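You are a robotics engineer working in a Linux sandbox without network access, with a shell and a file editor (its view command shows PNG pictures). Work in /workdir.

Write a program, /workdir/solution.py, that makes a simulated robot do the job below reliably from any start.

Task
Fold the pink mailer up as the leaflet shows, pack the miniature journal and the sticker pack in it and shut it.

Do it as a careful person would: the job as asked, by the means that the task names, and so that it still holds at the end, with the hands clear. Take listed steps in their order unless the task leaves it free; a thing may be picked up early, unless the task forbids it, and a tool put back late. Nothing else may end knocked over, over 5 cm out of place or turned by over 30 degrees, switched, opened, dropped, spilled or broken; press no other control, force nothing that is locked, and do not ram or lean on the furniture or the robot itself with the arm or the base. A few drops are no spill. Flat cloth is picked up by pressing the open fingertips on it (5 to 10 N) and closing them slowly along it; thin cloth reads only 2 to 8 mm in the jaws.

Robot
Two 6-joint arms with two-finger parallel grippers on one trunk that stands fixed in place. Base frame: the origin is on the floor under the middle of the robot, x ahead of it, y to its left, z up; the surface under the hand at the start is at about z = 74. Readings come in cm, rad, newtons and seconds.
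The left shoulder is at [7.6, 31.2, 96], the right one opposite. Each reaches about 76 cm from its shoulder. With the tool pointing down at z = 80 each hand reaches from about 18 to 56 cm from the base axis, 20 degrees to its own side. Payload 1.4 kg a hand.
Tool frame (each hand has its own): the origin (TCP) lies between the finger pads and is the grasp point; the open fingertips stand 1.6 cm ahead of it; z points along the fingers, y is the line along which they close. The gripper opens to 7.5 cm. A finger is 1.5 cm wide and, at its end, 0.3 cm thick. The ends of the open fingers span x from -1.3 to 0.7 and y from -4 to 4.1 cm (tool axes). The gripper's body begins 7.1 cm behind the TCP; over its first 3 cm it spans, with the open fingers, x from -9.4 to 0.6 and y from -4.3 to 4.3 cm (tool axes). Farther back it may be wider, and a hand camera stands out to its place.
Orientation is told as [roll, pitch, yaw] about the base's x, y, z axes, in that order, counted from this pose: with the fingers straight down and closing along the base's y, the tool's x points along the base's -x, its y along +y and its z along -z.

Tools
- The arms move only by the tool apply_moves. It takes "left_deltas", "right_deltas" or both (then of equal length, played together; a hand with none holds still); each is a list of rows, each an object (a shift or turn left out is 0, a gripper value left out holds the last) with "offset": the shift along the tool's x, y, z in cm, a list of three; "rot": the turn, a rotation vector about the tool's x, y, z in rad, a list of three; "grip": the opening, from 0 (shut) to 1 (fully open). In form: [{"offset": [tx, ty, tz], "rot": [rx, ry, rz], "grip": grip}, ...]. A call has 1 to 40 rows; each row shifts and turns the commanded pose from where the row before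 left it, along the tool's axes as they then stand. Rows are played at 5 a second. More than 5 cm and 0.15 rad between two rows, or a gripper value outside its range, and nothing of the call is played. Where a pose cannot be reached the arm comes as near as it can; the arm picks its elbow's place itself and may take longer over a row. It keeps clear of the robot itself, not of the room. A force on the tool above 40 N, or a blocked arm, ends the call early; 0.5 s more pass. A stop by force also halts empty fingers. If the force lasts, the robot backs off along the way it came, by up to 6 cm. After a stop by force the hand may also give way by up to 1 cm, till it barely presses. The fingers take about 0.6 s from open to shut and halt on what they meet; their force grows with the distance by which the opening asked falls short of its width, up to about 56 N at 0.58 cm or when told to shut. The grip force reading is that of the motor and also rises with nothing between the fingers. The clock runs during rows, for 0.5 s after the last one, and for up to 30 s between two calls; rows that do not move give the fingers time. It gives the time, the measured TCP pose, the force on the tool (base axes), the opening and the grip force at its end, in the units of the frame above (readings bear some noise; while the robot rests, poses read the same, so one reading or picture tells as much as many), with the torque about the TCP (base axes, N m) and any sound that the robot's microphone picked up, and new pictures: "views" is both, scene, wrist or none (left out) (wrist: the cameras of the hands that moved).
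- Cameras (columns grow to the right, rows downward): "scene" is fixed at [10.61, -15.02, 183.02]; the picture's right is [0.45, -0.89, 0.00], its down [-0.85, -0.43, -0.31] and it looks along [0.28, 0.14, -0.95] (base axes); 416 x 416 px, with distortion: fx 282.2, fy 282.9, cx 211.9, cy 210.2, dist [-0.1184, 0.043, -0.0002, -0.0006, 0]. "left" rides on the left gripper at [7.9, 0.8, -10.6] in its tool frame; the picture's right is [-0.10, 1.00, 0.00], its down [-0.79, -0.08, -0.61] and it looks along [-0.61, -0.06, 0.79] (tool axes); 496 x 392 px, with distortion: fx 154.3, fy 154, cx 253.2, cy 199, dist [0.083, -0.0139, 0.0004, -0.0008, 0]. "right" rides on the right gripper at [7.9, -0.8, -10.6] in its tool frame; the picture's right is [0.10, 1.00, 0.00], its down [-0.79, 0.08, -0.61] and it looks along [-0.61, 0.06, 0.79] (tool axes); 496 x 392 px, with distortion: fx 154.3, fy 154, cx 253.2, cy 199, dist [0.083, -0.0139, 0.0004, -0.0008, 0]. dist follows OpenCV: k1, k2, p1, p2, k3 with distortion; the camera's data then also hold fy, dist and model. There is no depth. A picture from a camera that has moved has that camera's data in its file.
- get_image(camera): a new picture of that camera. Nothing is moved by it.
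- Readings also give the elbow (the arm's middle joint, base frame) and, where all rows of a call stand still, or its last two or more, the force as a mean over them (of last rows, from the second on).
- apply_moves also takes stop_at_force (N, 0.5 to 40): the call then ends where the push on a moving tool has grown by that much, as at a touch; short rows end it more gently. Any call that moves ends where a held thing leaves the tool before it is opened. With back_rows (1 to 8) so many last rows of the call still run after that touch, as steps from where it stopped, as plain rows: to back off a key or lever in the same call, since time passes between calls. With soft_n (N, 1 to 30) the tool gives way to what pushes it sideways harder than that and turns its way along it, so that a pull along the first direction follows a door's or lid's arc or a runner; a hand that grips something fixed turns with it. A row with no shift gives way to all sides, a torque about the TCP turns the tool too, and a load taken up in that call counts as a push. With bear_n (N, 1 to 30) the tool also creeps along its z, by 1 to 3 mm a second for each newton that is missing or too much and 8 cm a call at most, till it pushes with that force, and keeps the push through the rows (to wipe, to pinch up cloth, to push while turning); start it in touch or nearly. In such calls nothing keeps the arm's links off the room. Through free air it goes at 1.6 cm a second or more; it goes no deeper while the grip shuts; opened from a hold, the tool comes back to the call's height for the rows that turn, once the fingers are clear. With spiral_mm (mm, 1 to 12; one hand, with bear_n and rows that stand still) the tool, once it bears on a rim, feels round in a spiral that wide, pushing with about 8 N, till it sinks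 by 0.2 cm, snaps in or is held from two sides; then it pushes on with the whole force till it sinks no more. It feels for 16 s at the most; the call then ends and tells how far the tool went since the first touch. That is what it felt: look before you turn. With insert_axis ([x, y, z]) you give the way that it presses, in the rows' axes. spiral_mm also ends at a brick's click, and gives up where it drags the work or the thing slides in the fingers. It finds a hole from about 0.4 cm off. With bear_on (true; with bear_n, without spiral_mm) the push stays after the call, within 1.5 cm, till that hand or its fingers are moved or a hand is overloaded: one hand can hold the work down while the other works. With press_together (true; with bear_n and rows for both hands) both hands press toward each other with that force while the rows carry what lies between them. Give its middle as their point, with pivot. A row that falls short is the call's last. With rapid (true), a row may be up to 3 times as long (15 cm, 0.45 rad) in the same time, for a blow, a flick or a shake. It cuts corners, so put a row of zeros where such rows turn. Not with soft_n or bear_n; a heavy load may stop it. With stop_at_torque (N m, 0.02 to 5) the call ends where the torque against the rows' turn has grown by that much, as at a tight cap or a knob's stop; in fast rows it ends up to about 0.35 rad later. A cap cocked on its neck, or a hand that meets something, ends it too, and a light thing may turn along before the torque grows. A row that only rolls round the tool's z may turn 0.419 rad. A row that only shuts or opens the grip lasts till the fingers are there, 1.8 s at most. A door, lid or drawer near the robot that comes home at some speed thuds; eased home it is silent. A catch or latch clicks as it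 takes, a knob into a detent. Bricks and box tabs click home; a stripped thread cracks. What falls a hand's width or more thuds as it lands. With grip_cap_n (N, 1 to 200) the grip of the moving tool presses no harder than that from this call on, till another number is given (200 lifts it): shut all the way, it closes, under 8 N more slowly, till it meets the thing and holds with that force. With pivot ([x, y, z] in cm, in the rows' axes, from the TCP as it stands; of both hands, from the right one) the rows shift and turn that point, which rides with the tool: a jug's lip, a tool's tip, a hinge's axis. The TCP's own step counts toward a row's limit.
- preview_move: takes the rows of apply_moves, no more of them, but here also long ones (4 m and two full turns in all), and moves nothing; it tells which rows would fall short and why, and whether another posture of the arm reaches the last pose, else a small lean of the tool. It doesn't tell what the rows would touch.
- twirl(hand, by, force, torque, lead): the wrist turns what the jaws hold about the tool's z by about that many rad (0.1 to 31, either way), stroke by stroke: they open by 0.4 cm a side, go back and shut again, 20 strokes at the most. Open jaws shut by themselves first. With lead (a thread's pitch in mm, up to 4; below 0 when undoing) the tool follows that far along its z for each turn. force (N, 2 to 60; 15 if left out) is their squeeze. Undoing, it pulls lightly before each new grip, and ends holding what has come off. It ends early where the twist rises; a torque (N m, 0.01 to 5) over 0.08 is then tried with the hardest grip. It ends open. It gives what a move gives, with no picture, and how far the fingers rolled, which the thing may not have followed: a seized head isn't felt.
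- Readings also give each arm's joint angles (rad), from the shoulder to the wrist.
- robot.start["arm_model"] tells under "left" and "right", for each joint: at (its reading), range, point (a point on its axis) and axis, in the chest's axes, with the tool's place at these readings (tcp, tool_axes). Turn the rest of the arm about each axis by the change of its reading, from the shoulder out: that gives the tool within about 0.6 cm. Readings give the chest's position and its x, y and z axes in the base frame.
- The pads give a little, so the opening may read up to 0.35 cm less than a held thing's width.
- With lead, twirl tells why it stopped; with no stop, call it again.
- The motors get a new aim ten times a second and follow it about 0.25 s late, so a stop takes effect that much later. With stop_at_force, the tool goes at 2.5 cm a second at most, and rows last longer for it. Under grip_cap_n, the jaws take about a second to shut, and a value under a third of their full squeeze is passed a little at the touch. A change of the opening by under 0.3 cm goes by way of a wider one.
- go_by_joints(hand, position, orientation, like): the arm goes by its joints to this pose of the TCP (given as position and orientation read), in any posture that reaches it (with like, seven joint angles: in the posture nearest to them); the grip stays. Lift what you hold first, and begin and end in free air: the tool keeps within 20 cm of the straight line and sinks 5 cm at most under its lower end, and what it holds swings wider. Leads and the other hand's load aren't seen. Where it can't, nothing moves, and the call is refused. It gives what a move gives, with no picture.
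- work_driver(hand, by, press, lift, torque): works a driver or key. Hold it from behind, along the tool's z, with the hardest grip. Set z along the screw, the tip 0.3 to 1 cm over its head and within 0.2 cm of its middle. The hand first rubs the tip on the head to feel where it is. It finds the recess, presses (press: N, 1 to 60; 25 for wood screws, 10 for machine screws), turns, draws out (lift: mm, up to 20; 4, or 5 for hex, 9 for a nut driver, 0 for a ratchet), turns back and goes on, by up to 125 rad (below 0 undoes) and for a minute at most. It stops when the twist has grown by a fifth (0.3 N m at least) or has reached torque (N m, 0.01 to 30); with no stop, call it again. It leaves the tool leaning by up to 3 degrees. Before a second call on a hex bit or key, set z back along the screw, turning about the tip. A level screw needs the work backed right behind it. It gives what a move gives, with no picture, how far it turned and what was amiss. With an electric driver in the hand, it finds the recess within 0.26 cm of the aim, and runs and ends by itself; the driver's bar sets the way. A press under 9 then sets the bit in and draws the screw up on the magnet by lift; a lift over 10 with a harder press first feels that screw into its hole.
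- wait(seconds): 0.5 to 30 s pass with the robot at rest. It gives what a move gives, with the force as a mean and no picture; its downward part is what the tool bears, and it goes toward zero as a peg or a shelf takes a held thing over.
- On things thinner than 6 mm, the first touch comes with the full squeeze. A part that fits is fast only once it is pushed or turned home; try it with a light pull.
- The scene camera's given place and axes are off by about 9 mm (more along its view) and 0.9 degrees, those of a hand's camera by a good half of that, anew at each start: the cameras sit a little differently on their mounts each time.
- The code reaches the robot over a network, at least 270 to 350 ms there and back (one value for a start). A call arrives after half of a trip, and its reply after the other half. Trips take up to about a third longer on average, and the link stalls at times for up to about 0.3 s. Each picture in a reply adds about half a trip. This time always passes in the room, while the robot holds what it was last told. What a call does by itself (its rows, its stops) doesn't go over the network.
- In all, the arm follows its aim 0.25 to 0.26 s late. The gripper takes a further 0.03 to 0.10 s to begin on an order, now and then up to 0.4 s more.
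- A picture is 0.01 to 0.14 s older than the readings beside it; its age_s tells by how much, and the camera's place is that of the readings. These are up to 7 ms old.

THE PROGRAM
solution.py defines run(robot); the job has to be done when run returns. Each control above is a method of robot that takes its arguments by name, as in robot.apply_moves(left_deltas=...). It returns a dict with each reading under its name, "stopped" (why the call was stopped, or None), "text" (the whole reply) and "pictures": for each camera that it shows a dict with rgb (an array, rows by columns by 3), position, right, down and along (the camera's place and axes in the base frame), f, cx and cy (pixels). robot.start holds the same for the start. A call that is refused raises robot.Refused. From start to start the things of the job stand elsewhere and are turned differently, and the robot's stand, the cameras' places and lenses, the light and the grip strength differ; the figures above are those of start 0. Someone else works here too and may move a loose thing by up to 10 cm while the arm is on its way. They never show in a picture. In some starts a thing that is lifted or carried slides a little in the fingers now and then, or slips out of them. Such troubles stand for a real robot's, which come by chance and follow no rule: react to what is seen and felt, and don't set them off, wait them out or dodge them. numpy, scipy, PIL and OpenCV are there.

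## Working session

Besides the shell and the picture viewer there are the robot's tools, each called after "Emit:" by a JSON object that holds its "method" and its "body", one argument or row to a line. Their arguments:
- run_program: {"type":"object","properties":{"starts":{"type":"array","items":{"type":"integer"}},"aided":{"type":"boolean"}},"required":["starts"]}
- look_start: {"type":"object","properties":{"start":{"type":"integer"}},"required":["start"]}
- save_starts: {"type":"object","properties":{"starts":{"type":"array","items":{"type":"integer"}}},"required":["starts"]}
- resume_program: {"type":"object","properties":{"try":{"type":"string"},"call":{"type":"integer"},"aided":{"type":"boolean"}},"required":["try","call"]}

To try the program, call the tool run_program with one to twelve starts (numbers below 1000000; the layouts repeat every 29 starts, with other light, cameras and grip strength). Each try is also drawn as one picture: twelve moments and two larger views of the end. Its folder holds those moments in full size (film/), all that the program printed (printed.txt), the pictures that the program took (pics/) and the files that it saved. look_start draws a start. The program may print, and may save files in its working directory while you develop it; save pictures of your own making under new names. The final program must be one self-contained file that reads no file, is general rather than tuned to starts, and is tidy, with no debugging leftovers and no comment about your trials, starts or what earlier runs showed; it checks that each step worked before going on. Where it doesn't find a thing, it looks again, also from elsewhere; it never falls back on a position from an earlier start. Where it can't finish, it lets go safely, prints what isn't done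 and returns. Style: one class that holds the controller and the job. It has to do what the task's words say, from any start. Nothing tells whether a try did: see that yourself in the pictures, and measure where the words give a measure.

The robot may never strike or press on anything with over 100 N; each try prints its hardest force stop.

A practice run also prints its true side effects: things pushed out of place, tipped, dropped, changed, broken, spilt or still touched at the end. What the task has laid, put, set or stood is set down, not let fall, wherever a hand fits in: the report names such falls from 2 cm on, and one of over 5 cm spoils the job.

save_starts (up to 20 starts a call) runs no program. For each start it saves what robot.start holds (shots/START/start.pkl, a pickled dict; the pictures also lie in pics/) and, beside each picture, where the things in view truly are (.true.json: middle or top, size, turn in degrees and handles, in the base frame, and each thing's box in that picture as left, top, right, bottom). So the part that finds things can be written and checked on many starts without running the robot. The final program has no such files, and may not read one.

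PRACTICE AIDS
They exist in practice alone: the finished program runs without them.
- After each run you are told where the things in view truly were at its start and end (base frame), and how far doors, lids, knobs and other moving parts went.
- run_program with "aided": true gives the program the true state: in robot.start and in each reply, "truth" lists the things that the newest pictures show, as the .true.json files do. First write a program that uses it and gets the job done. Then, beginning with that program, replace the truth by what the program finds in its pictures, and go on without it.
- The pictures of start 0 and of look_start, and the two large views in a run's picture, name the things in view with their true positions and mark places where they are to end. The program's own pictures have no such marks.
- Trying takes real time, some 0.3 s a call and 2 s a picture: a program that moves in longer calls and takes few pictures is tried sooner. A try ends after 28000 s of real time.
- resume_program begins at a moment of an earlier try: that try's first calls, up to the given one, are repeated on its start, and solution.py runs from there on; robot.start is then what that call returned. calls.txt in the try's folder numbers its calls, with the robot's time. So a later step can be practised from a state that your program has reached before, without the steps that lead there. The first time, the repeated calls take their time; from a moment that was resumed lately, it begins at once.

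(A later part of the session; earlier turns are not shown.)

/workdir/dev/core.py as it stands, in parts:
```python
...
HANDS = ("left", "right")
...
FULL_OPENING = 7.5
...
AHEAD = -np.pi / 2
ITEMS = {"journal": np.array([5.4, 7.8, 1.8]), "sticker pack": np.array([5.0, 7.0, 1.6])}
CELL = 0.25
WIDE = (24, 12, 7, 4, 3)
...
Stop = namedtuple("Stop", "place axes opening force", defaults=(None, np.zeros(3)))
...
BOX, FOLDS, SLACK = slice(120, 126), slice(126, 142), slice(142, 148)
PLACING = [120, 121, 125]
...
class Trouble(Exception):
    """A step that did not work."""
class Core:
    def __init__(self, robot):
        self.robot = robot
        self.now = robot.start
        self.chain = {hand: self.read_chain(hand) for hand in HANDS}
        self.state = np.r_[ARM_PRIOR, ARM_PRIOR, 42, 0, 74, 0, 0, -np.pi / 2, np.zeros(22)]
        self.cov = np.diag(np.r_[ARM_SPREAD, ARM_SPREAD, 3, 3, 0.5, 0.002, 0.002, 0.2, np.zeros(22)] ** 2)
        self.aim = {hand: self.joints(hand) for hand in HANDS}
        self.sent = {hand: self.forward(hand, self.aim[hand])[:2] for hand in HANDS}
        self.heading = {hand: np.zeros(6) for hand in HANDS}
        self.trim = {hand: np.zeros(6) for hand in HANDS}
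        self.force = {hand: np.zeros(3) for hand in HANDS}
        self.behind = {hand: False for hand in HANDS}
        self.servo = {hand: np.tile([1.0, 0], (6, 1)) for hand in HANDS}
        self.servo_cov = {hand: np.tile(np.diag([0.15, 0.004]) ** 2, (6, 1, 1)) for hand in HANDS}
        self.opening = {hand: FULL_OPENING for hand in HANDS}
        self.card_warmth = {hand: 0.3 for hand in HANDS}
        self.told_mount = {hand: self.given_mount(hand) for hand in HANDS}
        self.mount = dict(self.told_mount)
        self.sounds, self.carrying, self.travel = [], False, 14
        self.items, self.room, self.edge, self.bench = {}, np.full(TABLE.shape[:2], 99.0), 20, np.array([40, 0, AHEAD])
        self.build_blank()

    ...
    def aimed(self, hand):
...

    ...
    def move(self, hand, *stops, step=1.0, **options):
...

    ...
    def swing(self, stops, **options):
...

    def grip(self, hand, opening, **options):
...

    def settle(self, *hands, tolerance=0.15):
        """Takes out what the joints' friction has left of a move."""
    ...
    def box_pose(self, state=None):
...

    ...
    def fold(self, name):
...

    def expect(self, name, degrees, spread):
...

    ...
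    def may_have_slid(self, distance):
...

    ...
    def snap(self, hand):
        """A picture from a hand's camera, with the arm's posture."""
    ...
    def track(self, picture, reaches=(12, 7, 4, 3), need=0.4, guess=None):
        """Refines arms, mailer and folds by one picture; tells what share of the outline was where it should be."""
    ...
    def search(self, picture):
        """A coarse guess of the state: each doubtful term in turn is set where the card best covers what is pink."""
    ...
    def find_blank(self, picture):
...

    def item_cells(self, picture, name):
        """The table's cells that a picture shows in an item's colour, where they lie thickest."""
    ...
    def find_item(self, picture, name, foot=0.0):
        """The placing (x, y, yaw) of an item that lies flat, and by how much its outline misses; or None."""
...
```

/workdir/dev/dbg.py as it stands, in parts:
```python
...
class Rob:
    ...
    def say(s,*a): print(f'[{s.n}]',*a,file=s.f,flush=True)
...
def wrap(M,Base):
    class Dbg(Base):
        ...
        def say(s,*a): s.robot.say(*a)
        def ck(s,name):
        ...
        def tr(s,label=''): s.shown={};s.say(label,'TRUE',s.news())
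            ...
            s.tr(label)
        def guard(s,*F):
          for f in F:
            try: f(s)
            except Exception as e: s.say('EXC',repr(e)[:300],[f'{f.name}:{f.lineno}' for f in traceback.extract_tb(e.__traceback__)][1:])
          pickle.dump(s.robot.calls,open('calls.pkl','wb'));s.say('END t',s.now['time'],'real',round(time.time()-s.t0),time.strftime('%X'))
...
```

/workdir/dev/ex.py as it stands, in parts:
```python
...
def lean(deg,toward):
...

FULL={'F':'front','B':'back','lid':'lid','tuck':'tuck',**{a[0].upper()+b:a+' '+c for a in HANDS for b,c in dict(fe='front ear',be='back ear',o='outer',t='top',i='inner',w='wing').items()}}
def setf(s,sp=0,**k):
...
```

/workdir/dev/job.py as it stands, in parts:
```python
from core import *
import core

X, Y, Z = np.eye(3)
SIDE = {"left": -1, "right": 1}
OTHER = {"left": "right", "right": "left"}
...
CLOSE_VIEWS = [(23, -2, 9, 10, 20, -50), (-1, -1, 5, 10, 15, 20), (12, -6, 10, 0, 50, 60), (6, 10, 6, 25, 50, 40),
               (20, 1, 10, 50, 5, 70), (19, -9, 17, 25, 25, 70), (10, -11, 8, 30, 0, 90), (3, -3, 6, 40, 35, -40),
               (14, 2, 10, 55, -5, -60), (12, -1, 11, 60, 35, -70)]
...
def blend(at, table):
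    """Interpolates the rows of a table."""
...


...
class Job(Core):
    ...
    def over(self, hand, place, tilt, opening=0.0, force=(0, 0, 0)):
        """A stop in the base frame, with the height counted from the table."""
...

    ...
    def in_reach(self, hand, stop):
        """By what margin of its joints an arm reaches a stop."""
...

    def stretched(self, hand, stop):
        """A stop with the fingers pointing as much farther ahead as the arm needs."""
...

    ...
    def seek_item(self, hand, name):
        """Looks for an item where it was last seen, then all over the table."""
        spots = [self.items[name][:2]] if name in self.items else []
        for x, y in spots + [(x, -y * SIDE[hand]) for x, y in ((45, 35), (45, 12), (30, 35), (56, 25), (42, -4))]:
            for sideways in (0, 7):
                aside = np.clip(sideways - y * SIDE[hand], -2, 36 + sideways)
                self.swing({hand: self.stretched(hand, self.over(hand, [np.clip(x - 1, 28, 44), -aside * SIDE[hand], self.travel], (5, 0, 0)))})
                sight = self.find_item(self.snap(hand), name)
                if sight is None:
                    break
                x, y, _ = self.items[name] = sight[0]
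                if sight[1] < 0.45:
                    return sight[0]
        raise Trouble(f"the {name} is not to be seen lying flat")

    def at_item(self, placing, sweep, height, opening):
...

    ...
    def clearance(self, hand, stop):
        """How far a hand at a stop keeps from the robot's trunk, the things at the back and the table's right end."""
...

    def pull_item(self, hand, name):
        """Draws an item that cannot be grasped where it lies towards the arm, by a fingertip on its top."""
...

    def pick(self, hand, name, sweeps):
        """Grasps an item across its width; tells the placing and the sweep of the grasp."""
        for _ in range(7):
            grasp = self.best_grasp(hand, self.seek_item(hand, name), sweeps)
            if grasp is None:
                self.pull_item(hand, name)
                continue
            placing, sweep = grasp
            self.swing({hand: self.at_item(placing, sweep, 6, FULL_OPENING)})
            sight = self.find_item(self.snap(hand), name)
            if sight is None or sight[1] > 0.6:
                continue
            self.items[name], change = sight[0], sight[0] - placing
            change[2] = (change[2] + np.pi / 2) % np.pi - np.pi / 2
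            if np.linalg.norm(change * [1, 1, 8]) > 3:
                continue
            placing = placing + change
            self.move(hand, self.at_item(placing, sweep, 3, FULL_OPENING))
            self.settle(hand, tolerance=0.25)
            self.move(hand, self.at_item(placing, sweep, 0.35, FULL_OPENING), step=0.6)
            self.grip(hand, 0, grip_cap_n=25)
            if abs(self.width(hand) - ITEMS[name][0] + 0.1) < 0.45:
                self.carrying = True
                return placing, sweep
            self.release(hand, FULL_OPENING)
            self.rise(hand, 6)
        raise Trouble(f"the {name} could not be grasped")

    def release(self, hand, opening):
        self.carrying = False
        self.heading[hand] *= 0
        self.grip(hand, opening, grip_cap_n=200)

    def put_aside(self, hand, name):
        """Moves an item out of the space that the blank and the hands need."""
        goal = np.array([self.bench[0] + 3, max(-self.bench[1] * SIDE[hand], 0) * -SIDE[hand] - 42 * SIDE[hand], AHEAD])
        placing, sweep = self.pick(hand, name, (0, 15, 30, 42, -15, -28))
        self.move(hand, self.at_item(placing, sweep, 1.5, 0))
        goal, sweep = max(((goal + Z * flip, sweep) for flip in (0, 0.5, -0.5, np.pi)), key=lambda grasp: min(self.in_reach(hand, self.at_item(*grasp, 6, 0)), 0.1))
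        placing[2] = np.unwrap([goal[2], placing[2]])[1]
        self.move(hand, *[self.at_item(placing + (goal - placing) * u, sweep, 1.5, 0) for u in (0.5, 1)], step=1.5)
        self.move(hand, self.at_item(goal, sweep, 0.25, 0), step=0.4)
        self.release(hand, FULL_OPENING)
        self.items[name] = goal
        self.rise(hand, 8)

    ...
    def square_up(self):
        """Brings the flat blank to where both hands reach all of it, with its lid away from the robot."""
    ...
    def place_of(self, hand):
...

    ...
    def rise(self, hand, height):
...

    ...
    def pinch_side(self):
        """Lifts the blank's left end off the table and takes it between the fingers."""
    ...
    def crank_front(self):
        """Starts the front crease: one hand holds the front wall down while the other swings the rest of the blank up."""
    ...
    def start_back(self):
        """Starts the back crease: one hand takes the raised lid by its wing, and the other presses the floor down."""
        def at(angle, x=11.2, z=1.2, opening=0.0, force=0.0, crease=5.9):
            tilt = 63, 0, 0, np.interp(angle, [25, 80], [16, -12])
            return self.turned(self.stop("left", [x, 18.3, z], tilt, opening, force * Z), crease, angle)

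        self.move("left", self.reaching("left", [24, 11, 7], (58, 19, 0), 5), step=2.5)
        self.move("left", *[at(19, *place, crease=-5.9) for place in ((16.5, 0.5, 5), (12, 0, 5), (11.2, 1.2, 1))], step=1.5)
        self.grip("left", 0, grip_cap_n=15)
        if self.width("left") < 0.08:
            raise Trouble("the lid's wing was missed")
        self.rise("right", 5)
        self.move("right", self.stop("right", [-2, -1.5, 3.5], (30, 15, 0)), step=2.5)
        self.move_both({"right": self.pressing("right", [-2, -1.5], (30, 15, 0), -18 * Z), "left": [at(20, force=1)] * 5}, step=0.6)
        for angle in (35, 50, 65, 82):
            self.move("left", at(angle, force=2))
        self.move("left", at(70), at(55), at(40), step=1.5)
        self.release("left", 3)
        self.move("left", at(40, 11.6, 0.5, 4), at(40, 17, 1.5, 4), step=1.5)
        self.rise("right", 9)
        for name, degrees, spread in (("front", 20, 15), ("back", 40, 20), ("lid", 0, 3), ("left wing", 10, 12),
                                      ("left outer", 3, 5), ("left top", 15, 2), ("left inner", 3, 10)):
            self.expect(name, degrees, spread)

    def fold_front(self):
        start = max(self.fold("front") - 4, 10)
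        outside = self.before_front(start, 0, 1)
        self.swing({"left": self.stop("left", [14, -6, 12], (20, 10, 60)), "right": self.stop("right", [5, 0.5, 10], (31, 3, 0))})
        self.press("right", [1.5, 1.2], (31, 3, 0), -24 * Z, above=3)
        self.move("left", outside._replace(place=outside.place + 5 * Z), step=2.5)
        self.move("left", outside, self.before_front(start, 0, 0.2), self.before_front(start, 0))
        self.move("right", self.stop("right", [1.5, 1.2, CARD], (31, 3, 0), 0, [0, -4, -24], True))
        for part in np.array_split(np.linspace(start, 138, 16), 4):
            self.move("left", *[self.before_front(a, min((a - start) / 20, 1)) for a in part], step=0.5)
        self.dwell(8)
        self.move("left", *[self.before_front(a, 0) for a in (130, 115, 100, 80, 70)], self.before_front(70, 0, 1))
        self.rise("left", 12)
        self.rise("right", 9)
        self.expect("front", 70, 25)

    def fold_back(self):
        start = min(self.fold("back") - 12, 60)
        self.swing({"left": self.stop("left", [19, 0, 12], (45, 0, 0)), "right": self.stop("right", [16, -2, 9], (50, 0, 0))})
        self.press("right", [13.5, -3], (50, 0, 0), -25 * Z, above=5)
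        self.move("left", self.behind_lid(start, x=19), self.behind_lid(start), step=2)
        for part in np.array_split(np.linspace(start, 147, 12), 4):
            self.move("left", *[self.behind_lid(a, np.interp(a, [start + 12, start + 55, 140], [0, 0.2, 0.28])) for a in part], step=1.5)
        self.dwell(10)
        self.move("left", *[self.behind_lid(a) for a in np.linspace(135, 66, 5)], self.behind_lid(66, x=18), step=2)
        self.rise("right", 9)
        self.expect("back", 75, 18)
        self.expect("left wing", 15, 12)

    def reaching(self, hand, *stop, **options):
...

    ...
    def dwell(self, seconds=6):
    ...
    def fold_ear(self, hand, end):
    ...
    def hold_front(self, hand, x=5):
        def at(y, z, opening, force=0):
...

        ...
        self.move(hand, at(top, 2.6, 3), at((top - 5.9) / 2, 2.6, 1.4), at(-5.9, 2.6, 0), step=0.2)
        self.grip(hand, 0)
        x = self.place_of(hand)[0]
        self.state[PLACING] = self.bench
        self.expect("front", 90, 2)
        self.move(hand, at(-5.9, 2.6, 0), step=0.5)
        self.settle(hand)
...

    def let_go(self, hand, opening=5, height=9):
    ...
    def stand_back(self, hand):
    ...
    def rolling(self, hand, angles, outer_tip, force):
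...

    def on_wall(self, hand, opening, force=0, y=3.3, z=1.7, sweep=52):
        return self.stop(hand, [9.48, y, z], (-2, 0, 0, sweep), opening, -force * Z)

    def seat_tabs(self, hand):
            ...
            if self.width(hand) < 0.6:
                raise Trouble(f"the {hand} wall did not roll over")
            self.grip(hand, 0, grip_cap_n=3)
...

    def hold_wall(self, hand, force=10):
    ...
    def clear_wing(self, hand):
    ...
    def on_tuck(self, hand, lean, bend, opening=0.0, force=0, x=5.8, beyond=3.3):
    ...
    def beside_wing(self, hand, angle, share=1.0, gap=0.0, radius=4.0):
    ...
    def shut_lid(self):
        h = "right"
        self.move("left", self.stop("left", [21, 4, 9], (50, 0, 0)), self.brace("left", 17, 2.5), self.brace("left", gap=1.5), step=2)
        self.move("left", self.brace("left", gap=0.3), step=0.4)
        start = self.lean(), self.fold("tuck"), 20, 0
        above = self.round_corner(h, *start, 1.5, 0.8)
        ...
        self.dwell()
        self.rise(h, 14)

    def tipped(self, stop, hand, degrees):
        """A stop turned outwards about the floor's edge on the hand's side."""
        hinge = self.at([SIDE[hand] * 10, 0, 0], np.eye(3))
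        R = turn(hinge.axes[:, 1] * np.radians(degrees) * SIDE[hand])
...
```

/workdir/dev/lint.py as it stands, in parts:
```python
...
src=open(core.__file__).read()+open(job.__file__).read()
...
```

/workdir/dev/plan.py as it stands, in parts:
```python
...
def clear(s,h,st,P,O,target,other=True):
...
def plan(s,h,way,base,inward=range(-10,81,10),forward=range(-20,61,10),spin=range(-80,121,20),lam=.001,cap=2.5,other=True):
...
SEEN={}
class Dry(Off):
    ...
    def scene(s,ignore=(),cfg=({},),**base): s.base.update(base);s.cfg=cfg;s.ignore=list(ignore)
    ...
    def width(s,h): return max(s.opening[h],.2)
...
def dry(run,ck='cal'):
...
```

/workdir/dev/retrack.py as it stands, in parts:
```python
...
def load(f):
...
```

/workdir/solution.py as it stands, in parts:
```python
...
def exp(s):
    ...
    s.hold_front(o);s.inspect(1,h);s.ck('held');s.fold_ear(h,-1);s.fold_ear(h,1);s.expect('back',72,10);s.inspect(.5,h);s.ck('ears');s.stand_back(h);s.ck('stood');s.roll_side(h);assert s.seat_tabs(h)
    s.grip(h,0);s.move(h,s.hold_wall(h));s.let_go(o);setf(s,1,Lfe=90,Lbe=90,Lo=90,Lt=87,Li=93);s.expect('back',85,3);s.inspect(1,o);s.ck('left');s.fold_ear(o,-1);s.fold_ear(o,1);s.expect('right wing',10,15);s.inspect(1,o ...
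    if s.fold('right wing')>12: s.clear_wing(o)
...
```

```bash
cd /workdir; cat > dev/ed.py <<'E'
"""ed.py file < text : replaces (or adds) whole methods; '#- name' removes one; '#> name' puts following new methods after that one."""
import sys,re
f='/workdir/dev/'+sys.argv[1]+'.py';src=open(f).read();new=sys.stdin.read()
def span(name):
    m=re.search(rf'^(    @staticmethod\n)?    def {name}\(.*?\n(?=\n    (?:def |@|# -|[A-Z]+ =)|\n*\Z)',src,re.S|re.M);return m and m.span()
after=None
for m in re.finditer(r'^#- (\w+)\n|^#> (\w+)\n|^(?:    @staticmethod\n)?    def (\w+)\(.*?\n(?=\n*(?:    def |    @|#[->])(?<=\n    def )|\n*(?:    @|#[->])|\n*\Z)',new,re.S|re.M):
    if m[1]: a,b=span(m[1]);src=src[:a]+src[b+1:];continue
    if m[2]: after=m[2];continue
    s=span(m[3])
    if s: src=src[:s[0]]+m[0]+src[s[1]:]
    else:
        b=span(after)[1] if after else len(src);src=src[:b]+'\n'+m[0]+src[b:];print('added',m[3])
    after=m[3]
open(f,'w').write(src)
E
python3 dev/ed.py job <<'E'
#> stretched
    def steps(self):
        """The job's steps in their order: what is to be done, and how."""
        items = list(zip(HANDS, ITEMS))
        return [("find the mailer", self.survey),
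                *[(f"move the {name} out of the way", self.put_aside, hand, name) for hand, name in items],
                ("lay the blank straight", self.calibrate),
                ("start the creases of the front and back walls", self.start_walls),
                ("fold the front wall up", self.fold_front),
                ("fold the back wall up", self.fold_back),
                *[(f"fold the {hand} ears in and lock the {hand} wall", self.build_side, hand) for hand in HANDS],
                *[(f"pack the {name}", self.pack, hand, name) for hand, name in items],
                ("fold the tuck flap", self.fold_tuck),
                *[(f"fold the lid's {hand} wing", self.fold_wing, hand) for hand in HANDS],
                ("shut the lid", self.shut_lid)]

    def attempt(self, step, *arguments):
        """Tries a step until its own check passes; tells whether it did."""
        for self.failures in range(4):
            try:
                step(*arguments)
                return True
            except (Trouble, self.robot.Refused) as trouble:
                print(f"Trouble: {trouble}.")
                self.withdraw()
        return False

    def withdraw(self):
        """Sets down what is carried, lets go of the card, and takes both hands back and aside."""
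        for way_out in (self.set_down, self.back_off, self.step_aside):
            for hand in sorted(HANDS, key=lambda hand: -self.force[hand][2]):
                with suppress(Trouble, self.robot.Refused):
                    way_out(hand)
        self.may_have_slid(3)
        self.seen = False

    def set_down(self, hand):
        if self.carrying == hand and self.width(hand) > 2:
            place, R = self.aimed(hand)
            x, y, z = self.place_of(hand)
            aside = self.stop(hand, [max(x, 22), y, 0], (0, 0, 0)).place if self.fold("back") > 60 else place
            heights = self.state[BOX][2] + np.array([z if x > 20 else 8.5] * 2 + [0.7])
            self.move(hand, *[Stop(np.r_[spot[:2], height], R) for spot, height in zip((place, aside, aside), heights)])
        if self.carrying == hand:
            self.release(hand, FULL_OPENING)

    def back_off(self, hand):
        place, R = self.aimed(hand)
        self.move(hand, Stop(place, R))
        self.release(hand, min(self.width(hand) + 2, FULL_OPENING) * (self.width(hand) > 0.08))
        if place[2] < self.state[BOX][2] + 12 or self.place_of(hand)[0] < 14:
            self.move(hand, Stop(place - 8 * R[:, 2], R), step=1.5)

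    def step_aside(self, hand):
        x, y, z = self.place_of(hand)
        if x < 20 and self.fold("back") > 10:
            self.move(hand, self.stop(hand, [21, y, max(z, 9)], (0, 0, 0), self.opening[hand])._replace(axes=self.aimed(hand)[1]),
                      self.reaching(hand, [21, -1, 12], (30, 5, 20)), step=2)

    def track_blank(self, picture):
        """Tracks the flat blank, and looks for it all over the table if it is not where it was."""
        if self.track(picture, WIDE, 0.55) > 0.55:
            return True
        cov = self.cov.copy()
        self.may_have_slid(8)
        if self.find_blank(picture):
            return True
        self.cov = cov
        return False

    def inspect(self, slid, *hands):
        """Looks at the mailer from the side with these hands' cameras, to learn its placing and its folds anew."""
        for doubt, y in ((slid, 0), (4, -3), (6, 1)):
            self.swing({hand: self.reaching(hand, [19, y, 12], (10, 0, 75 + 5 * y)) for hand in hands})
            self.may_have_slid(doubt)
            pictures = [self.snap(hand) for hand in hands]
            if max(self.track(picture, guess=self.search(picture)) for picture in pictures) > 0.6:
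                self.seen = True
                return
        raise Trouble("the mailer does not look as it should")

    def check(self, name, least):
        """Looks whether a panel stands at some angle at least."""
        self.inspect(1.5, *HANDS)
        if self.fold(name) < least:
            raise Trouble(f"the {name} panel stands at only {self.fold(name):.0f} degrees")

    def seek_item(self, hand, name):
        """Looks for an item where it was last seen, then all over the table."""
        spots = [self.items[name][:2]] if name in self.items else []
        least = 23 - self.state[BOX][1] * SIDE[hand] if self.fold("back") > 20 else -2
        for x, y in spots + [(x, -y * SIDE[hand]) for x, y in ((45, 35), (45, 12), (30, 35), (60, 25), (42, -4))]:
            sights = []
            for sideways in (0, 7):
                aside = max(min(-y * SIDE[hand], 42) + sideways, least)
                view = self.over(hand, [np.clip(x - 1, 28, 44), -aside * SIDE[hand], 14], (5, np.clip(1.5 * (x - 48), 0, 30), 0))
                self.swing({hand: self.stretched(hand, view)})
                if sight := self.find_item(self.snap(hand), name):
                    sights.append(sight)
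                    x, y, _ = sight[0]
                if sight is None or sight[1] < 0.45:
                    break
            placing, miss = min(sights, key=lambda sight: sight[1], default=(None, np.inf))
            if miss < 0.8:
                self.items[name] = placing
                return placing
        raise Trouble(f"the {name} is not to be seen lying flat")

    def put_aside(self, hand, name):
        """Moves an item out of the space that the blank and the hands need."""
        goal = np.array([self.bench[0] + 3, max(-self.bench[1] * SIDE[hand], 0) * -SIDE[hand] - 42 * SIDE[hand], AHEAD])
        placing, sweep = self.pick(hand, name, (0, 15, 30, 42, -15, -28), self.pull_item)
        goal = max((goal + Z * flip for flip in (0, 0.5, -0.5, np.pi)), key=lambda end: min(self.in_reach(hand, self.at_item(end, sweep, 6, 0)), 0.1))
        self.carry(hand, placing, goal, sweep)
        self.move(hand, self.at_item(goal, sweep, 0.25, 0), step=0.4)
        self.release(hand, FULL_OPENING)
        self.items[name] = goal
        self.rise(hand, 8)

    def carry(self, hand, start, goal, sweep):
        """Carries an item from one placing to another, just clear of the table."""
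        start = np.r_[start[:2], np.unwrap([goal[2], start[2]])[1]]
        self.move(hand, self.at_item(start, sweep, 1.5, 0))
        self.move(hand, *[self.at_item(start + (goal - start) * u, sweep, 1.5, 0) for u in (0.5, 1)], step=1.5)

    def pack(self, hand, name):
        """Lays an item into its half of the tray, with the hand leaning away from the lid."""
        def placing(x, y):
            return np.r_[self.stop(hand, [x, y, 0], (0, 0, 0)).place[:2], self.state[BOX][5]]

        if self.failures:
            self.inspect(1, *HANDS)
            if self.lies_inside(hand, name):
                return
        self.swing({OTHER[hand]: self.stop(OTHER[hand], [25, -3, 14], (10, 5, 30))})
        start, sweep = self.pick(hand, name, (35,), self.put_aside)
        self.carry(hand, start, placing(19, -1), sweep)
        self.items[name] = placing(19, -1)
        self.move(hand, *[self.at_item(placing(x, y), sweep, 7.8, 0) for x, y in ((16, -1), (6, -1), (3.3, 0.3))], step=2)
        self.move(hand, self.at_item(placing(3.3, 0.3), sweep, 3, 0))
        self.settle(hand, tolerance=0.2)
        self.move(hand, self.at_item(placing(3.3, 0.3), sweep, 0.4, 0), step=0.4)
        self.release(hand, self.width(hand) + 0.8)
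        self.rise(hand, 12)
        if not self.lies_inside(hand, name):
            raise Trouble(f"the {name} is not seen inside the mailer")

    def lies_inside(self, hand, name):
        self.move(hand, self.stop(hand, [4, -2, 16], (0, 0, 0, 22), FULL_OPENING), step=2.5)
        cells = self.item_cells(self.snap(hand), name)
        self.move(hand, self.stop(hand, [18, -3, 14], (5, 0, 20, 15)), step=2.5)
        local = (cells - self.state[BOX][:2]) @ self.box_pose()[1][:2, :2]
        return len(cells) * CELL ** 2 > 5 and np.all(np.abs(local.mean(0)) < [9, 6])

    def calibrate(self):
        """Learns the arms' errors by close views of the blank, where the work will be done."""
        self.square_up()
        for hand in HANDS:
            self.swing({OTHER[hand]: self.stop(OTHER[hand], [30, -5, 18], (10, 10, 0))})
            for x, y, z, *tilt in CLOSE_VIEWS:
                stop = self.stop(hand, [x, y, z], tilt)
                if self.in_reach(hand, stop) > 0 and self.clearance(hand, stop) > 1:
                    self.swing({hand: stop})
                    self.track_blank(self.snap(hand))
        self.cov[:BOX.start] = self.cov[:, :BOX.start] = 0

#> start_back
    def start_walls(self):
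        """Gives the front and back creases a first set, so that a fingertip gets under these walls."""
        if self.failures:
            self.inspect(1, *HANDS)
        if np.any(np.abs(self.bench - self.state[PLACING]) > [1.8, 3, 0.12]):
            self.square_up()
        for name, degrees, spread in (("front", 20, 15), ("back", 40, 20), ("lid", 0, 3), ("left wing", 10, 12),
                                      ("left outer", 3, 5), ("left top", 15, 2), ("left inner", 3, 10)):
            self.expect(name, degrees, spread)
        self.pinch_side()
        self.crank_front()
        self.start_back()
        self.check("back", 20)

#> clear_wing
    def hold_side(self, hand):
        """Takes the tray by a finished side wall, brings it to its place and holds it down there."""
        self.swing({hand: self.on_wall(hand, 5, 0, -1, 10, 30)})
        self.move(hand, self.on_wall(hand, 5, 0, 0, 2.5, 30), step=1.4)
        self.move(hand, self.on_wall(hand, 2.5, 0, 0, 2.5, 30), self.hold_wall(hand, 0))
        self.grip(hand, 0)
        if not 0.6 < self.width(hand) < 1.3:
            raise Trouble(f"the {hand} wall was missed")
        self.state[PLACING] = self.bench
        self.move(hand, self.hold_wall(hand, 0), step=0.5)
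        self.move(hand, self.hold_wall(hand, 4), self.hold_wall(hand))

    def build_side(self, hand):
        """Folds a side's two ears in, rolls its wall over them and presses the tabs home."""
        other = OTHER[hand]
        self.bench[0] = max(39, self.edge + 7)
        if self.failures:
            self.inspect(1, *HANDS)
        (self.hold_front if hand == "left" else self.hold_side)(other)
        self.inspect(1, hand)
        if self.fold(hand + " outer") < 20:
            for end in (-1, 1):
                self.fold_ear(hand, end)
            if hand == "left":
                self.expect("back", 72, 10)
            self.expect(hand + " wing", 10, 15)
            self.inspect(0.7, hand)
        if hand == "left":
            self.stand_back(hand)
        elif self.fold("right wing") > 12:
            self.clear_wing(hand)
        for name in (" outer", " top", " inner"):
            self.expect(hand + name, 45, 20)
        self.roll_side(hand)
        self.seat_tabs(hand)
        for name, degrees in ((" front ear", 90), (" back ear", 90), (" outer", 90), (" top", 83), (" inner", 97)):
            self.expect(hand + name, degrees, 0.5)
        self.expect("front", 88, 2)
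        self.expect("back", 85, 3)
        self.let_go(hand)
        self.let_go(other)
        self.check("back", 75)

    def roll_side(self, hand):
        def at(x, z):
            return self.stop(hand, [x, -1.5, z], (55, 0, 0, 20), ground=True)

        if hand == "right":
            self.move("left", self.hold_wall("left", 2), self.tipped(self.hold_wall("left", 2), "left", 7))
        self.move(hand, at(24, 6), at(23.5, 0.2), step=2.5)
        self.move(hand, at(20.6, 0.2), at(19.5, 1))
        if hand == "right":
            self.move("left", self.hold_wall("left", 2), self.hold_wall("left", 14))
        for a, b in ((0, 1), (1, 2), (2, 3), (3, 4), (4, 8), (8, 10)):
            self.move(hand, *[self.rolling(hand, *k) for k in self.ROLL[a:b]], step=0.6)

    def seat_tabs(self, hand):
        """Squeezes the rolled wall while the gripper's rail presses on its top, till the tabs click into their slots."""
        self.sounds = []
        self.move(hand, self.on_wall(hand, 2.8, 0, -1.5, 2, 28, 9), self.on_wall(hand, 2.8, x=9), step=0.6)
        for force in (14, 14, 18, 18, 22, 22):
            self.move(hand, self.on_wall(hand, 1.6, force))
            self.grip(hand, 0)
            if self.width(hand) < 0.6:
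                raise Trouble(f"the {hand} wall did not roll over")
            self.grip(hand, 0, grip_cap_n=3)
            self.grip(hand, 1.6, grip_cap_n=200)
            if "click" in self.sounds:
                return self.move(hand, self.on_wall(hand, 1.6), self.on_wall(hand, 1.6, 0, 0, 2.5, 30), step=0.4)
        raise Trouble(f"the {hand} wall's tabs did not click home")

#> crease_tuck
    def fold_tuck(self):
        self.inspect(1, *HANDS)
        self.hold_front("left")
        self.inspect(1, "right")
        self.hold_tuck("right")
        self.expect("back", 84, 2)
        self.expect("lid", 0, 6)
        self.expect("tuck", 55, 20)
        self.move("right", *[self.on_tuck("right", *pose) for pose in ((-8, 30), (-14, 60), (-20, 85), (-24, 103))])
        self.dwell()
        self.move("right", self.on_tuck("right", -17, 80), self.on_tuck("right", -10, 58))
        self.let_go("left")
        self.move("left", self.stop("left", [18, -7, 10], (30, 5, 60)), step=2.5)
        self.leave_tuck("right")
        self.check("tuck", 42)

#- crease_tuck
#- look
    def hold_tuck(self, hand):
        pose = self.lean(), self.fold("tuck")
        self.swing({hand: self.stop(hand, [19, -1, 18], (25, 25, 60), 6)})
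        self.move(hand, self.on_tuck(hand, *pose, 5, x=13, beyond=7), self.on_tuck(hand, *pose, 5), step=2)
        self.move(hand, self.on_tuck(hand, *pose, 2), self.on_tuck(hand, *pose))
        self.grip(hand, 0)
        if self.width(hand) < 0.08:
            raise Trouble("the tuck flap was missed")

    def steady_lid(self, hand):
        """Holds the lid upright by the tuck flap, and so the tray down in its place."""
        self.hold_tuck(hand)
        self.state[PLACING] = self.bench
        for name, degrees, spread in (("back", 88, 2), ("lid", 2, 4), ("tuck", 58, 4)):
            self.expect(name, degrees, spread)
        self.move(hand, self.on_tuck(hand, 0, 58), self.on_tuck(hand, 0, 58, 0, 6), step=0.5)

    def fold_wing(self, hand):
        if self.failures:
            self.inspect(1, *HANDS)
        self.steady_lid(OTHER[hand])
        self.inspect(1, hand)
        self.swing({hand: self.stop(hand, [20, 0, 14], (45, 5, 10))})
        self.move(hand, self.beside_wing(hand, 0, 0, 2.5, 8), self.beside_wing(hand, 0, 0, 2.5), step=2.5)
        self.expect(hand + " wing", 88, 30)
        for part in ((0, 15, 30, 45), (60, 75, 90), (105, 120, 135, 150, 163)):
            self.move(hand, *[self.beside_wing(hand, a, min(a / 30, 1)) for a in part])
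        self.dwell()
        self.move(hand, *[self.beside_wing(hand, a, 0) for a in (150, 135, 120, 100, 80, 60)], self.stop(hand, [20, 0, 14], (45, 20, 0)), step=1.5)
        self.leave_tuck(OTHER[hand])
        self.check(hand + " wing", 70)

    def leave_tuck(self, hand):
        self.move(hand, self.on_tuck(hand, 0, 58), self.on_tuck(hand, 0, 58, 4), self.on_tuck(hand, 0, 58, 4))
        self.move(hand, self.on_tuck(hand, 0, 58, 4, x=12, beyond=7), self.on_tuck(hand, 0, 58, 4, x=18, beyond=7.5), step=2)
        for name, degrees, spread in (("back", 85, 2), ("lid", 0, 6), ("tuck", 58, 15)):
            self.expect(name, degrees, spread)
E
python3 - <<'E'
import re
f='/workdir/dev/job.py';s=open(f).read()
def rep(a,b,n=1):
    global s
    assert s.count(a)>=1,a
    s=s.replace(a,b,n)
rep('import core\n','import core\nfrom contextlib import suppress\n')
rep('def pick(self, hand, name, sweeps):','def pick(self, hand, name, sweeps, fetch):')
rep('                self.pull_item(hand, name)\n','                fetch(hand, name)\n')
rep('self.carrying = True','self.carrying = hand')
rep('self.carrying = False','self.carrying = None')
rep('''        self.rise("right", 9)
        for name, degrees, spread in (("front", 20, 15), ("back", 40, 20), ("lid", 0, 3), ("left wing", 10, 12),
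                                      ("left outer", 3, 5), ("left top", 15, 2), ("left inner", 3, 10)):
            self.expect(name, degrees, spread)
''','''        self.rise("right", 9)
''')
rep('''        start = max(self.fold("front") - 4, 10)
''','''        if self.failures:
            self.inspect(1, *HANDS)
        start = max(self.fold("front") - 4, 10)
        self.expect("front", 70, 25)
''')
rep('''        self.rise("right", 9)
        self.expect("front", 70, 25)
''','''        self.rise("right", 9)
        self.check("front", 76)
''')
rep('''        start = min(self.fold("back") - 12, 60)
''','''        if self.failures:
            self.inspect(1, *HANDS)
        start = min(self.fold("back") - 12, 60)
        self.expect("back", 75, 18)
        self.expect("left wing", 15, 12)
''')
rep('''        self.rise("right", 9)
        self.expect("back", 75, 18)
        self.expect("left wing", 15, 12)
''','''        self.rise("right", 9)
        self.check("back", 76)
''')
rep('def on_wall(self, hand, opening, force=0, y=3.3, z=1.7, sweep=52):\n        return self.stop(hand, [9.48, y, z]','def on_wall(self, hand, opening, force=0, y=3.3, z=1.7, sweep=52, x=9.48):\n        return self.stop(hand, [x, y, z]')
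rep('''        self.grip(hand, 0)
        x = self.place_of(hand)[0]
''','''        self.grip(hand, 0)
        if self.width(hand) < 0.08:
            raise Trouble("the front wall was missed")
        x = self.place_of(hand)[0]
''')
rep('''        h = "right"
''','''        h = "right"
        if self.failures:
            self.inspect(1, *HANDS)
''')
rep('''        self.rise(h, 14)
''','''        self.rise(h, 14)
        for name, degrees, spread in (("back", 88, 3), ("lid", 75, 25), ("tuck", 85, 8)):
            self.expect(name, degrees, spread)
        self.check("lid", 86)
''')
open(f,'w').write(s)
f='/workdir/dev/core.py';s=open(f).read()
rep('self.sounds, self.carrying, self.travel = [], False, 14','self.sounds, self.carrying, self.failures = [], None, 0')
open(f,'w').write(s)
s=open('/workdir/dev/job.py').read();s=s.replace('        self.seen = False\n','').replace('                self.seen = True\n','');open('/workdir/dev/job.py','w').write(s)
f='/workdir/dev/dbg.py';s=open(f).read()
rep("        def guard(s,*F):","""        def withdraw(s):
            import sys;e=sys.exc_info()[1];s.say('TROUBLE',e,[f'{f.name}:{f.lineno}' for f in traceback.extract_tb(e.__traceback__) if 'job' in f.filename][1:]);s.tr();Base.withdraw(s)
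        def guard(s,*F):""")
open(f,'w').write(s)
f='/workdir/dev/ex.py';s=open(f).read()
s+='''
NM='survey asideJ asideP cal start front back sideL sideR packJ packP tuck wingL wingR shut'.split()
def go(s,a='survey',b='shut'):
    "runs the steps from a to b; a checkpoint is named for the step that it follows"
    for n,(_,*st) in list(zip(NM,s.steps()))[NM.index(a):NM.index(b)+1]:
        assert s.attempt(*st),n
        s.ck(n)
'''
open(f,'w').write(s)
E
python3 dev/lint.py; cd dev; cat > /tmp/d1.py <<'E'
import sys;sys.path.insert(0,'/workdir/dev')
from plan import *
import plan
Dry.track=lambda s,*a,**k:1
Dry.check=lambda s,*a:s.inspect(1,*HANDS)
Dry.find_item=lambda s,p,n:(s.items[n],.2)
Dry.item_cells=lambda s,p,n:np.tile(s.state[BOX][:2],(200,1))
TRAY=dict(F=90,Lfe=90,Lbe=90,Rfe=90,Rbe=90,Lo=90,Lt=87,Li=93,Ro=90,Rt=87,Ri=93)
for run in('080_start7','080_start22','080_start5'):
    plan.SEEN.clear()
    s=dry(run,'survey');s.failures=0
    for h,n in zip(HANDS,ITEMS): s.items[n]=A([s.bench[0]+3,max(-s.bench[1]*SIDE[h],0)*-SIDE[h]-42*SIDE[h],AHEAD])
    s.bench[0]=max(39,s.edge+7);s.state[PLACING]=s.bench
    s.scene(**TRAY,B=88,Lw=14)
    for h,n in zip(HANDS,ITEMS):
        s.width=lambda h:ITEMS[n][0]-.1
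        try: s.pack(h,n)
        except Trouble as e: print('T',e)
    del s.width
    for f,a,ig,k in ((s.fold_tuck,(),('front','tuck'),{}),(s.fold_wing,('left',),('tuck','left wing'),dict(tuck=58)),(s.fold_wing,('right',),('tuck','right wing'),dict(Lw=95)),(s.shut_lid,(),('tuck','lid','back','left wing','right wing'),dict(Rw=95))):
        s.scene(ig,**k)
        try: f(*a)
        except Trouble as e: print('T',f.__name__,e)
E
python3 /tmp/d1.py 2>&1 | cut -c1-200
```

```text
added steps
added attempt
added withdraw
added set_down
added back_off
added step_aside
added check
added carry
added pack
added lies_inside
added start_walls
added hold_side
added build_side
added fold_tuck
no attribute helped
== 080_start7 [39.   10.   -1.57]
<module>:17/pack:312 l left top:body 0.8 @[-3.3  0.6  0.7]
<module>:17/pack:313/release:277 l left inner:fing 0.5 @[-3.3  0.6  0.7]
<module>:17/pack:312 r right top:body 0.8 @[3.3 0.6 0.7]
<module>:17/pack:313/release:277 r right inner:fing 0.7 @[3.3 0.6 0.7]
<module>:22/fold_tuck:712 r lid:tip -0.1 @[ 5.8  7.9 17.1]
T fold_wing the left hand cannot reach [48.2 26.7 86.8]
dule>:22/fold_wing:760/inspect:64/inspect:731 r lid:tip 0.8 @[ 8.2  4.8 14.2]
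<module>:22/fold_wing:762 r room 0.2 @[15.2  9.2 12.8]
T fold_wing the left hand cannot reach [38.7 28.  95.5]
T shut_lid the left hand cannot reach [48.2 27.  78. ]
== 080_start22 [39.    2.   -1.57]
<module>:17/pack:312 l left top:body 0.8 @[-3.3  0.6  0.7]
<module>:17/pack:313/release:277 l left inner:fing 0.5 @[-3.3  0.6  0.7]
<module>:17/pack:312 r right top:body 0.8 @[3.3 0.6 0.7]
<module>:17/pack:313/release:277 r right inner:fing 0.7 @[3.3 0.6 0.7]
<module>:22/fold_tuck:712 r lid:tip -0.1 @[ 5.8  7.9 17.1]
<module>:22/fold_wing:765 l lid:tip 0.9 @[-5.   5.1 12.8]
<module>:22/fold_wing:762 r room 0.4 @[15.2  9.2 12.8]
<module>:22/fold_wing:765 r lid:tip 0.9 @[ 5.   5.1 12.8]
<module>:22/shut_lid:793 l left back ear:fing 0.5 @[-3.5  7.   4. ]
<module>:22/shut_lid:801 l left back ear:fing 0.1 @[-3.5  6.6  4. ]
<module>:22/shut_lid:803 r front:tip 1.0 @[-3.  -4.9  7.4]
hut_lid:809/<lambda>:5/inspect:64/inspect:731 l other -0.2 @[-19.  -0.  12.]
hut_lid:809/<lambda>:5/inspect:64/inspect:731 r other -0.3 @[-2.2 -4.6 13.9]
== 080_start5 [43.5   2.   -1.57]
<module>:17/pack:312 l left top:body 0.8 @[-3.3  0.6  0.7]
<module>:17/pack:313/release:277 l left inner:fing 0.5 @[-3.3  0.6  0.7]
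<module>:17/pack:312 r right top:body 0.8 @[3.3 0.6 0.7]
<module>:17/pack:313/release:277 r right inner:fing 0.7 @[3.3 0.6 0.7]
<module>:22/fold_tuck:712 r lid:tip -0.1 @[ 5.8  7.9 17.1]
<module>:22/fold_wing:765 l lid:tip 0.9 @[-5.   5.1 12.8]
<module>:22/fold_wing:765 r lid:tip 0.9 @[ 5.   5.1 12.8]
<module>:22/shut_lid:792 l joint3 0.5 @[-17.    9.2   4. ]
<module>:22/shut_lid:793 l left back ear:fing 0.5 @[-3.5  7.   4. ]
<module>:22/shut_lid:801 l left back ear:fing 0.1 @[-3.5  6.6  4. ]
<module>:22/shut_lid:803 r front:tip 1.0 @[-3.  -4.9  7.4]
hut_lid:809/<lambda>:5/inspect:64/inspect:731 l other -0.2 @[-19.  -0.  12.]
hut_lid:809/<lambda>:5/inspect:64/inspect:731 r other -0.3 @[-2.2 -4.6 13.9]
```

```bash
cd /workdir; python3 - <<'E'
import json,glob
for n in range(29):
    T={}
    for f in glob.glob(f'shots/{n}/pics/*.true.json'):
        d=json.load(open(f));d=d if isinstance(d,list) else next(v for v in d.values() if isinstance(v,list))
        for t in d: T[t['name']]=t
    if n==0: print([k for k in T if 'mailer' not in k]);print([t for k,t in T.items() if 'leaf' in k])
    print(n,*[(k[:4],[round(a) for a in t.get('centre',t.get('top',[]))],round(t.get('yaw',0))) for k,t in T.items() if 'mailer' not in k and 'journal' not in k and 'sticker' not in k],end=' | ')
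E
```

```text
['miniature journal', 'sticker pack']
[]
0 | 1 | 2 | 3 | 4 | 5 | 6 | 7 | 8 | 9 | 10 | 11 | 12 | 13 | 14 ('leaf', [72, -35, 87], -101) | 15 | 16 | 17 | 18 | 19 | 20 | 21 | 22 | 23 | 24 | 25 | 26 | 27 | 28 | 
```

```bash
cd /workdir; grep -rh -A12 '"name": "leaf' shots/14/pics/*.true.json | tr -d ' \n' | grep -o '"name":"leaf[^}]*' | head -1 | cut -c1-300; python3 - <<'E'
import pickle,glob,sys,cv2,numpy as np
sys.path.insert(0,'dev')
seen=set();ims=[]
for r in sorted(glob.glob('runs/07[6-9]*')+glob.glob('runs/080*'))[::-1]:
    n=r.split('start')[1]
    if n in seen: continue
    try: C=pickle.load(open(r+'/calls.pkl','rb'))
    except: continue
    seen.add(n);T={t['name']:t for c in C for t in c[2].get('truth') or []}
    print(n,[(k,t['centre'],t['size'],t['yaw'],t.get('tilt')) for k,t in T.items() if 'mailer' not in k and 'journal' not in k and 'sticker' not in k])
    if '080' in r:
        d=pickle.load(open(r+'/ck_survey.pkl','rb'));im=np.clip(d['room']*25,0,255).astype(np.uint8);im[::40]=128;im[:,8::40]=128;ims.append(im[140:,:][::-1,::-1])
cv2.imwrite('view/a.png',cv2.resize(np.vstack(ims),None,fx=.6,fy=.6,interpolation=cv2.INTER_AREA))
E
```

```text
"name":"leaflet","centre":[72.3,-34.8,87.3],"size":[42.0,19.3,26.5],"yaw":-101.0,"tilt":0,"foot_top_z":[74.0,100.5],"box":[-10,254,86,383]
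7 [('leaflet', [69.6, -27.2, 87.3], [42.0, 19.3, 26.5], -83.0, 0), ('pack of tissue paper', [82.0, 65.0, 75.5], [25.0, 18.0, 3.0], -96.0, 0)]
5 []
22 [('leaflet', [65.6, -42.4, 87.3], [42.0, 19.3, 26.5], -106.0, 0), ('pack of tissue paper', [77.0, 50.0, 75.5], [25.0, 18.0, 3.0], -96.0, 0)]
2 [('leaflet', [83.4, -19.8, 87.3], [42.0, 19.3, 26.5], -88.0, 0)]
16 []
8 []
1 [('leaflet', [75.9, -27.4, 87.3], [42.0, 19.3, 26.5], -94.0, 0)]
```

```bash
cd /workdir; cat > dev/rep.py <<'E'
class F:
    def __init__(s,n): s.f=f'/workdir/dev/{n}.py'
    def __call__(s,a,b):
        t=open(s.f).read();assert t.count(a)==1,(t.count(a),a);open(s.f,'w').write(t.replace(a,b))
J,C,G=F('job'),F('core'),F('dbg')
E
cd dev; python3 - <<'E'
from rep import *
J('self.bench[0] = max(39, self.edge + 7)','self.bench[:2] = max(39, self.edge + 7), 0')
J('''        tilt = blend(angle, {0: (62, 0, 0), 40: (58, 15, -10), 70: (52, 40, -35), 100: (42, 58, -55), 140: (30, 60, -55)})''',
'''        tilt = blend(angle, {0: (62, 0, 0, 18), 40: (58, 15, -10, 0), 70: (52, 40, -35, 0), 100: (42, 58, -55, 0), 140: (30, 60, -55, 0)})''')
J('''        self.rise(h, 14)
''','''        self.rise(h, 12)
        self.move(h, self.stop(h, [16, -3, 12], (15, 0, 80)), step=2.5)
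''')
J('''        if self.failures:
            self.inspect(1, *HANDS)
            if self.lies_inside''','''        spot = 5.8 - ITEMS[name][0] / 2, 0.3
        if self.failures:
            self.inspect(1, *HANDS)
            if self.lies_inside''')
J('(6, -1), (3.3, 0.3))','(6, -1), spot)')
J('placing(3.3, 0.3), sweep, 3','placing(*spot), sweep, 3')
J('placing(3.3, 0.3), sweep, 0.4','placing(*spot), sweep, 0.4')
E
cat >> plan.py <<'E'
Dry.track=lambda s,*a,**k:1
Dry.check=lambda s,*a:s.inspect(1,*HANDS)
Dry.find_item=lambda s,p,n:(s.items[n],.2)
Dry.item_cells=lambda s,p,n:np.tile(s.state[BOX][:2],(200,1))
TRAY=dict(F=90,Lfe=90,Lbe=90,Rfe=90,Rbe=90,Lo=90,Lt=87,Li=93,Ro=90,Rt=87,Ri=93)
E
cat > /tmp/d2.py <<'E'
import sys;sys.path.insert(0,'/workdir/dev')
from plan import *
import plan
for run in('080_start7','080_start5'):
    s=dry(run,'survey');s.failures=0;s.below=.6
    s.scene(NAMES)
    s.start_walls();s.fold_front();s.scene(NAMES,B=32);s.fold_back();s.scene(NAMES,B=88,F=85)
    s.width=lambda h:.9
    s.grip=lambda *a,**k:s.sounds.append('click')
    for h in HANDS: s.build_side(h)
    s.withdraw()
E
python3 /tmp/d2.py 2>&1 | cut -c1-200; cd ..; dev/F <<'E'
def exp(s): go(s)
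E
```

```text
== 080_start7 [39.   10.   -1.57]
Traceback (most recent call last):
  File "/tmp/d2.py", line 7, in <module>
    s.start_walls();s.fold_front();s.scene(NAMES,B=32);s.fold_back();s.scene(NAMES,B=88,F=85)
    ~~~~~~~~~~~~~^^
  File "/workdir/dev/job.py", line 465, in start_walls
    self.pinch_side()
    ~~~~~~~~~~~~~~~^^
  File "/workdir/dev/job.py", line 415, in pinch_side
    self.swing({"left": self.stop("left", [25, 0, 7], (15, 0, 0), 6), "right": self.stop("right", [3, 0, 9], (35, 0, 0))})
    ~~~~~~~~~~^^^^^^^^^^^^^^^^^^^^^^^^^^^^^^^^^^^^^^^^^^^^^^^^^^^^^^^^^^^^^^^^^^^^^^^^^^^^^^^^^^^^^^^^^^^^^^^^^^^^^^^^^^^^
  File "/workdir/dev/core.py", line 348, in swing
    self.play({hand: self.joint_track(hand, stop) for hand, stop in stops.items()}, **options)
    ~~~~~~~~~^^^^^^^^^^^^^^^^^^^^^^^^^^^^^^^^^^^^^^^^^^^^^^^^^^^^^^^^^^^^^^^^^^^^^^^^^^^^^^^^^
  File "/workdir/dev/plan.py", line 57, in play
    st=Stop(*s.forward(h,q)[:2],w);c,n=clear(s,h,st,P,O,s.touch)
                                       ~~~~~^^^^^^^^^^^^^^^^^^^^
  File "/workdir/dev/plan.py", line 18, in clear
    tg=np.isin(O,[NAMES.index(n) for n in target]);e=np.where(tg,np.where(rho>1.8,(e+.3)*np.maximum(1,5/np.maximum(rho,.1)),9),e);k=e.argmin();out[NAMES[O[k]]+':'+list(d)[D[:,k].argmin()]]=e[k]
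                                                                                                                                    ~~~~~~~~^^
ValueError: attempt to get argmin of an empty sequence
```

```bash
cd /workdir/dev; sed -i 's/scene(NAMES/scene(NAMES[1:]/g' /tmp/d2.py; python3 /tmp/d2.py 2>&1 | cut -c1-200 | tail -30
```

```text
== 080_start7 [39.   10.   -1.57]
<module>:7/start_walls:465/pinch_side:419 l joint3 0.5 @[-24.1   2.5   6.2]
<module>:7/fold_front:479 l other -0.1 @[ -2.8 -11.5   0.3]
<module>:7/fold_front:480 r other -0.2 @[1.5 1.2 0.4]
<module>:7/fold_back:497 l table -6.2 @[-19.   18.5  -3.4]
<module>:7/fold_back:501 l joint3 0.4 @[-18.   11.8  11.6]
<module>:10/build_side:673/roll_side:609 l other 0.6 @[-8.  -1.5  3.5]
<module>:10/build_side:674/seat_tabs:617 l other 0.1 @[-9.   2.8  1.7]
== 080_start5 [43.5   2.   -1.57]
```

```bash
cd /workdir/dev; python3 - <<'E'
from rep import *
J('start = min(self.fold("back") - 12, 60)','start = np.clip(self.fold("back") - 12, 12, 60)')
E
```

```text
(no output)
```

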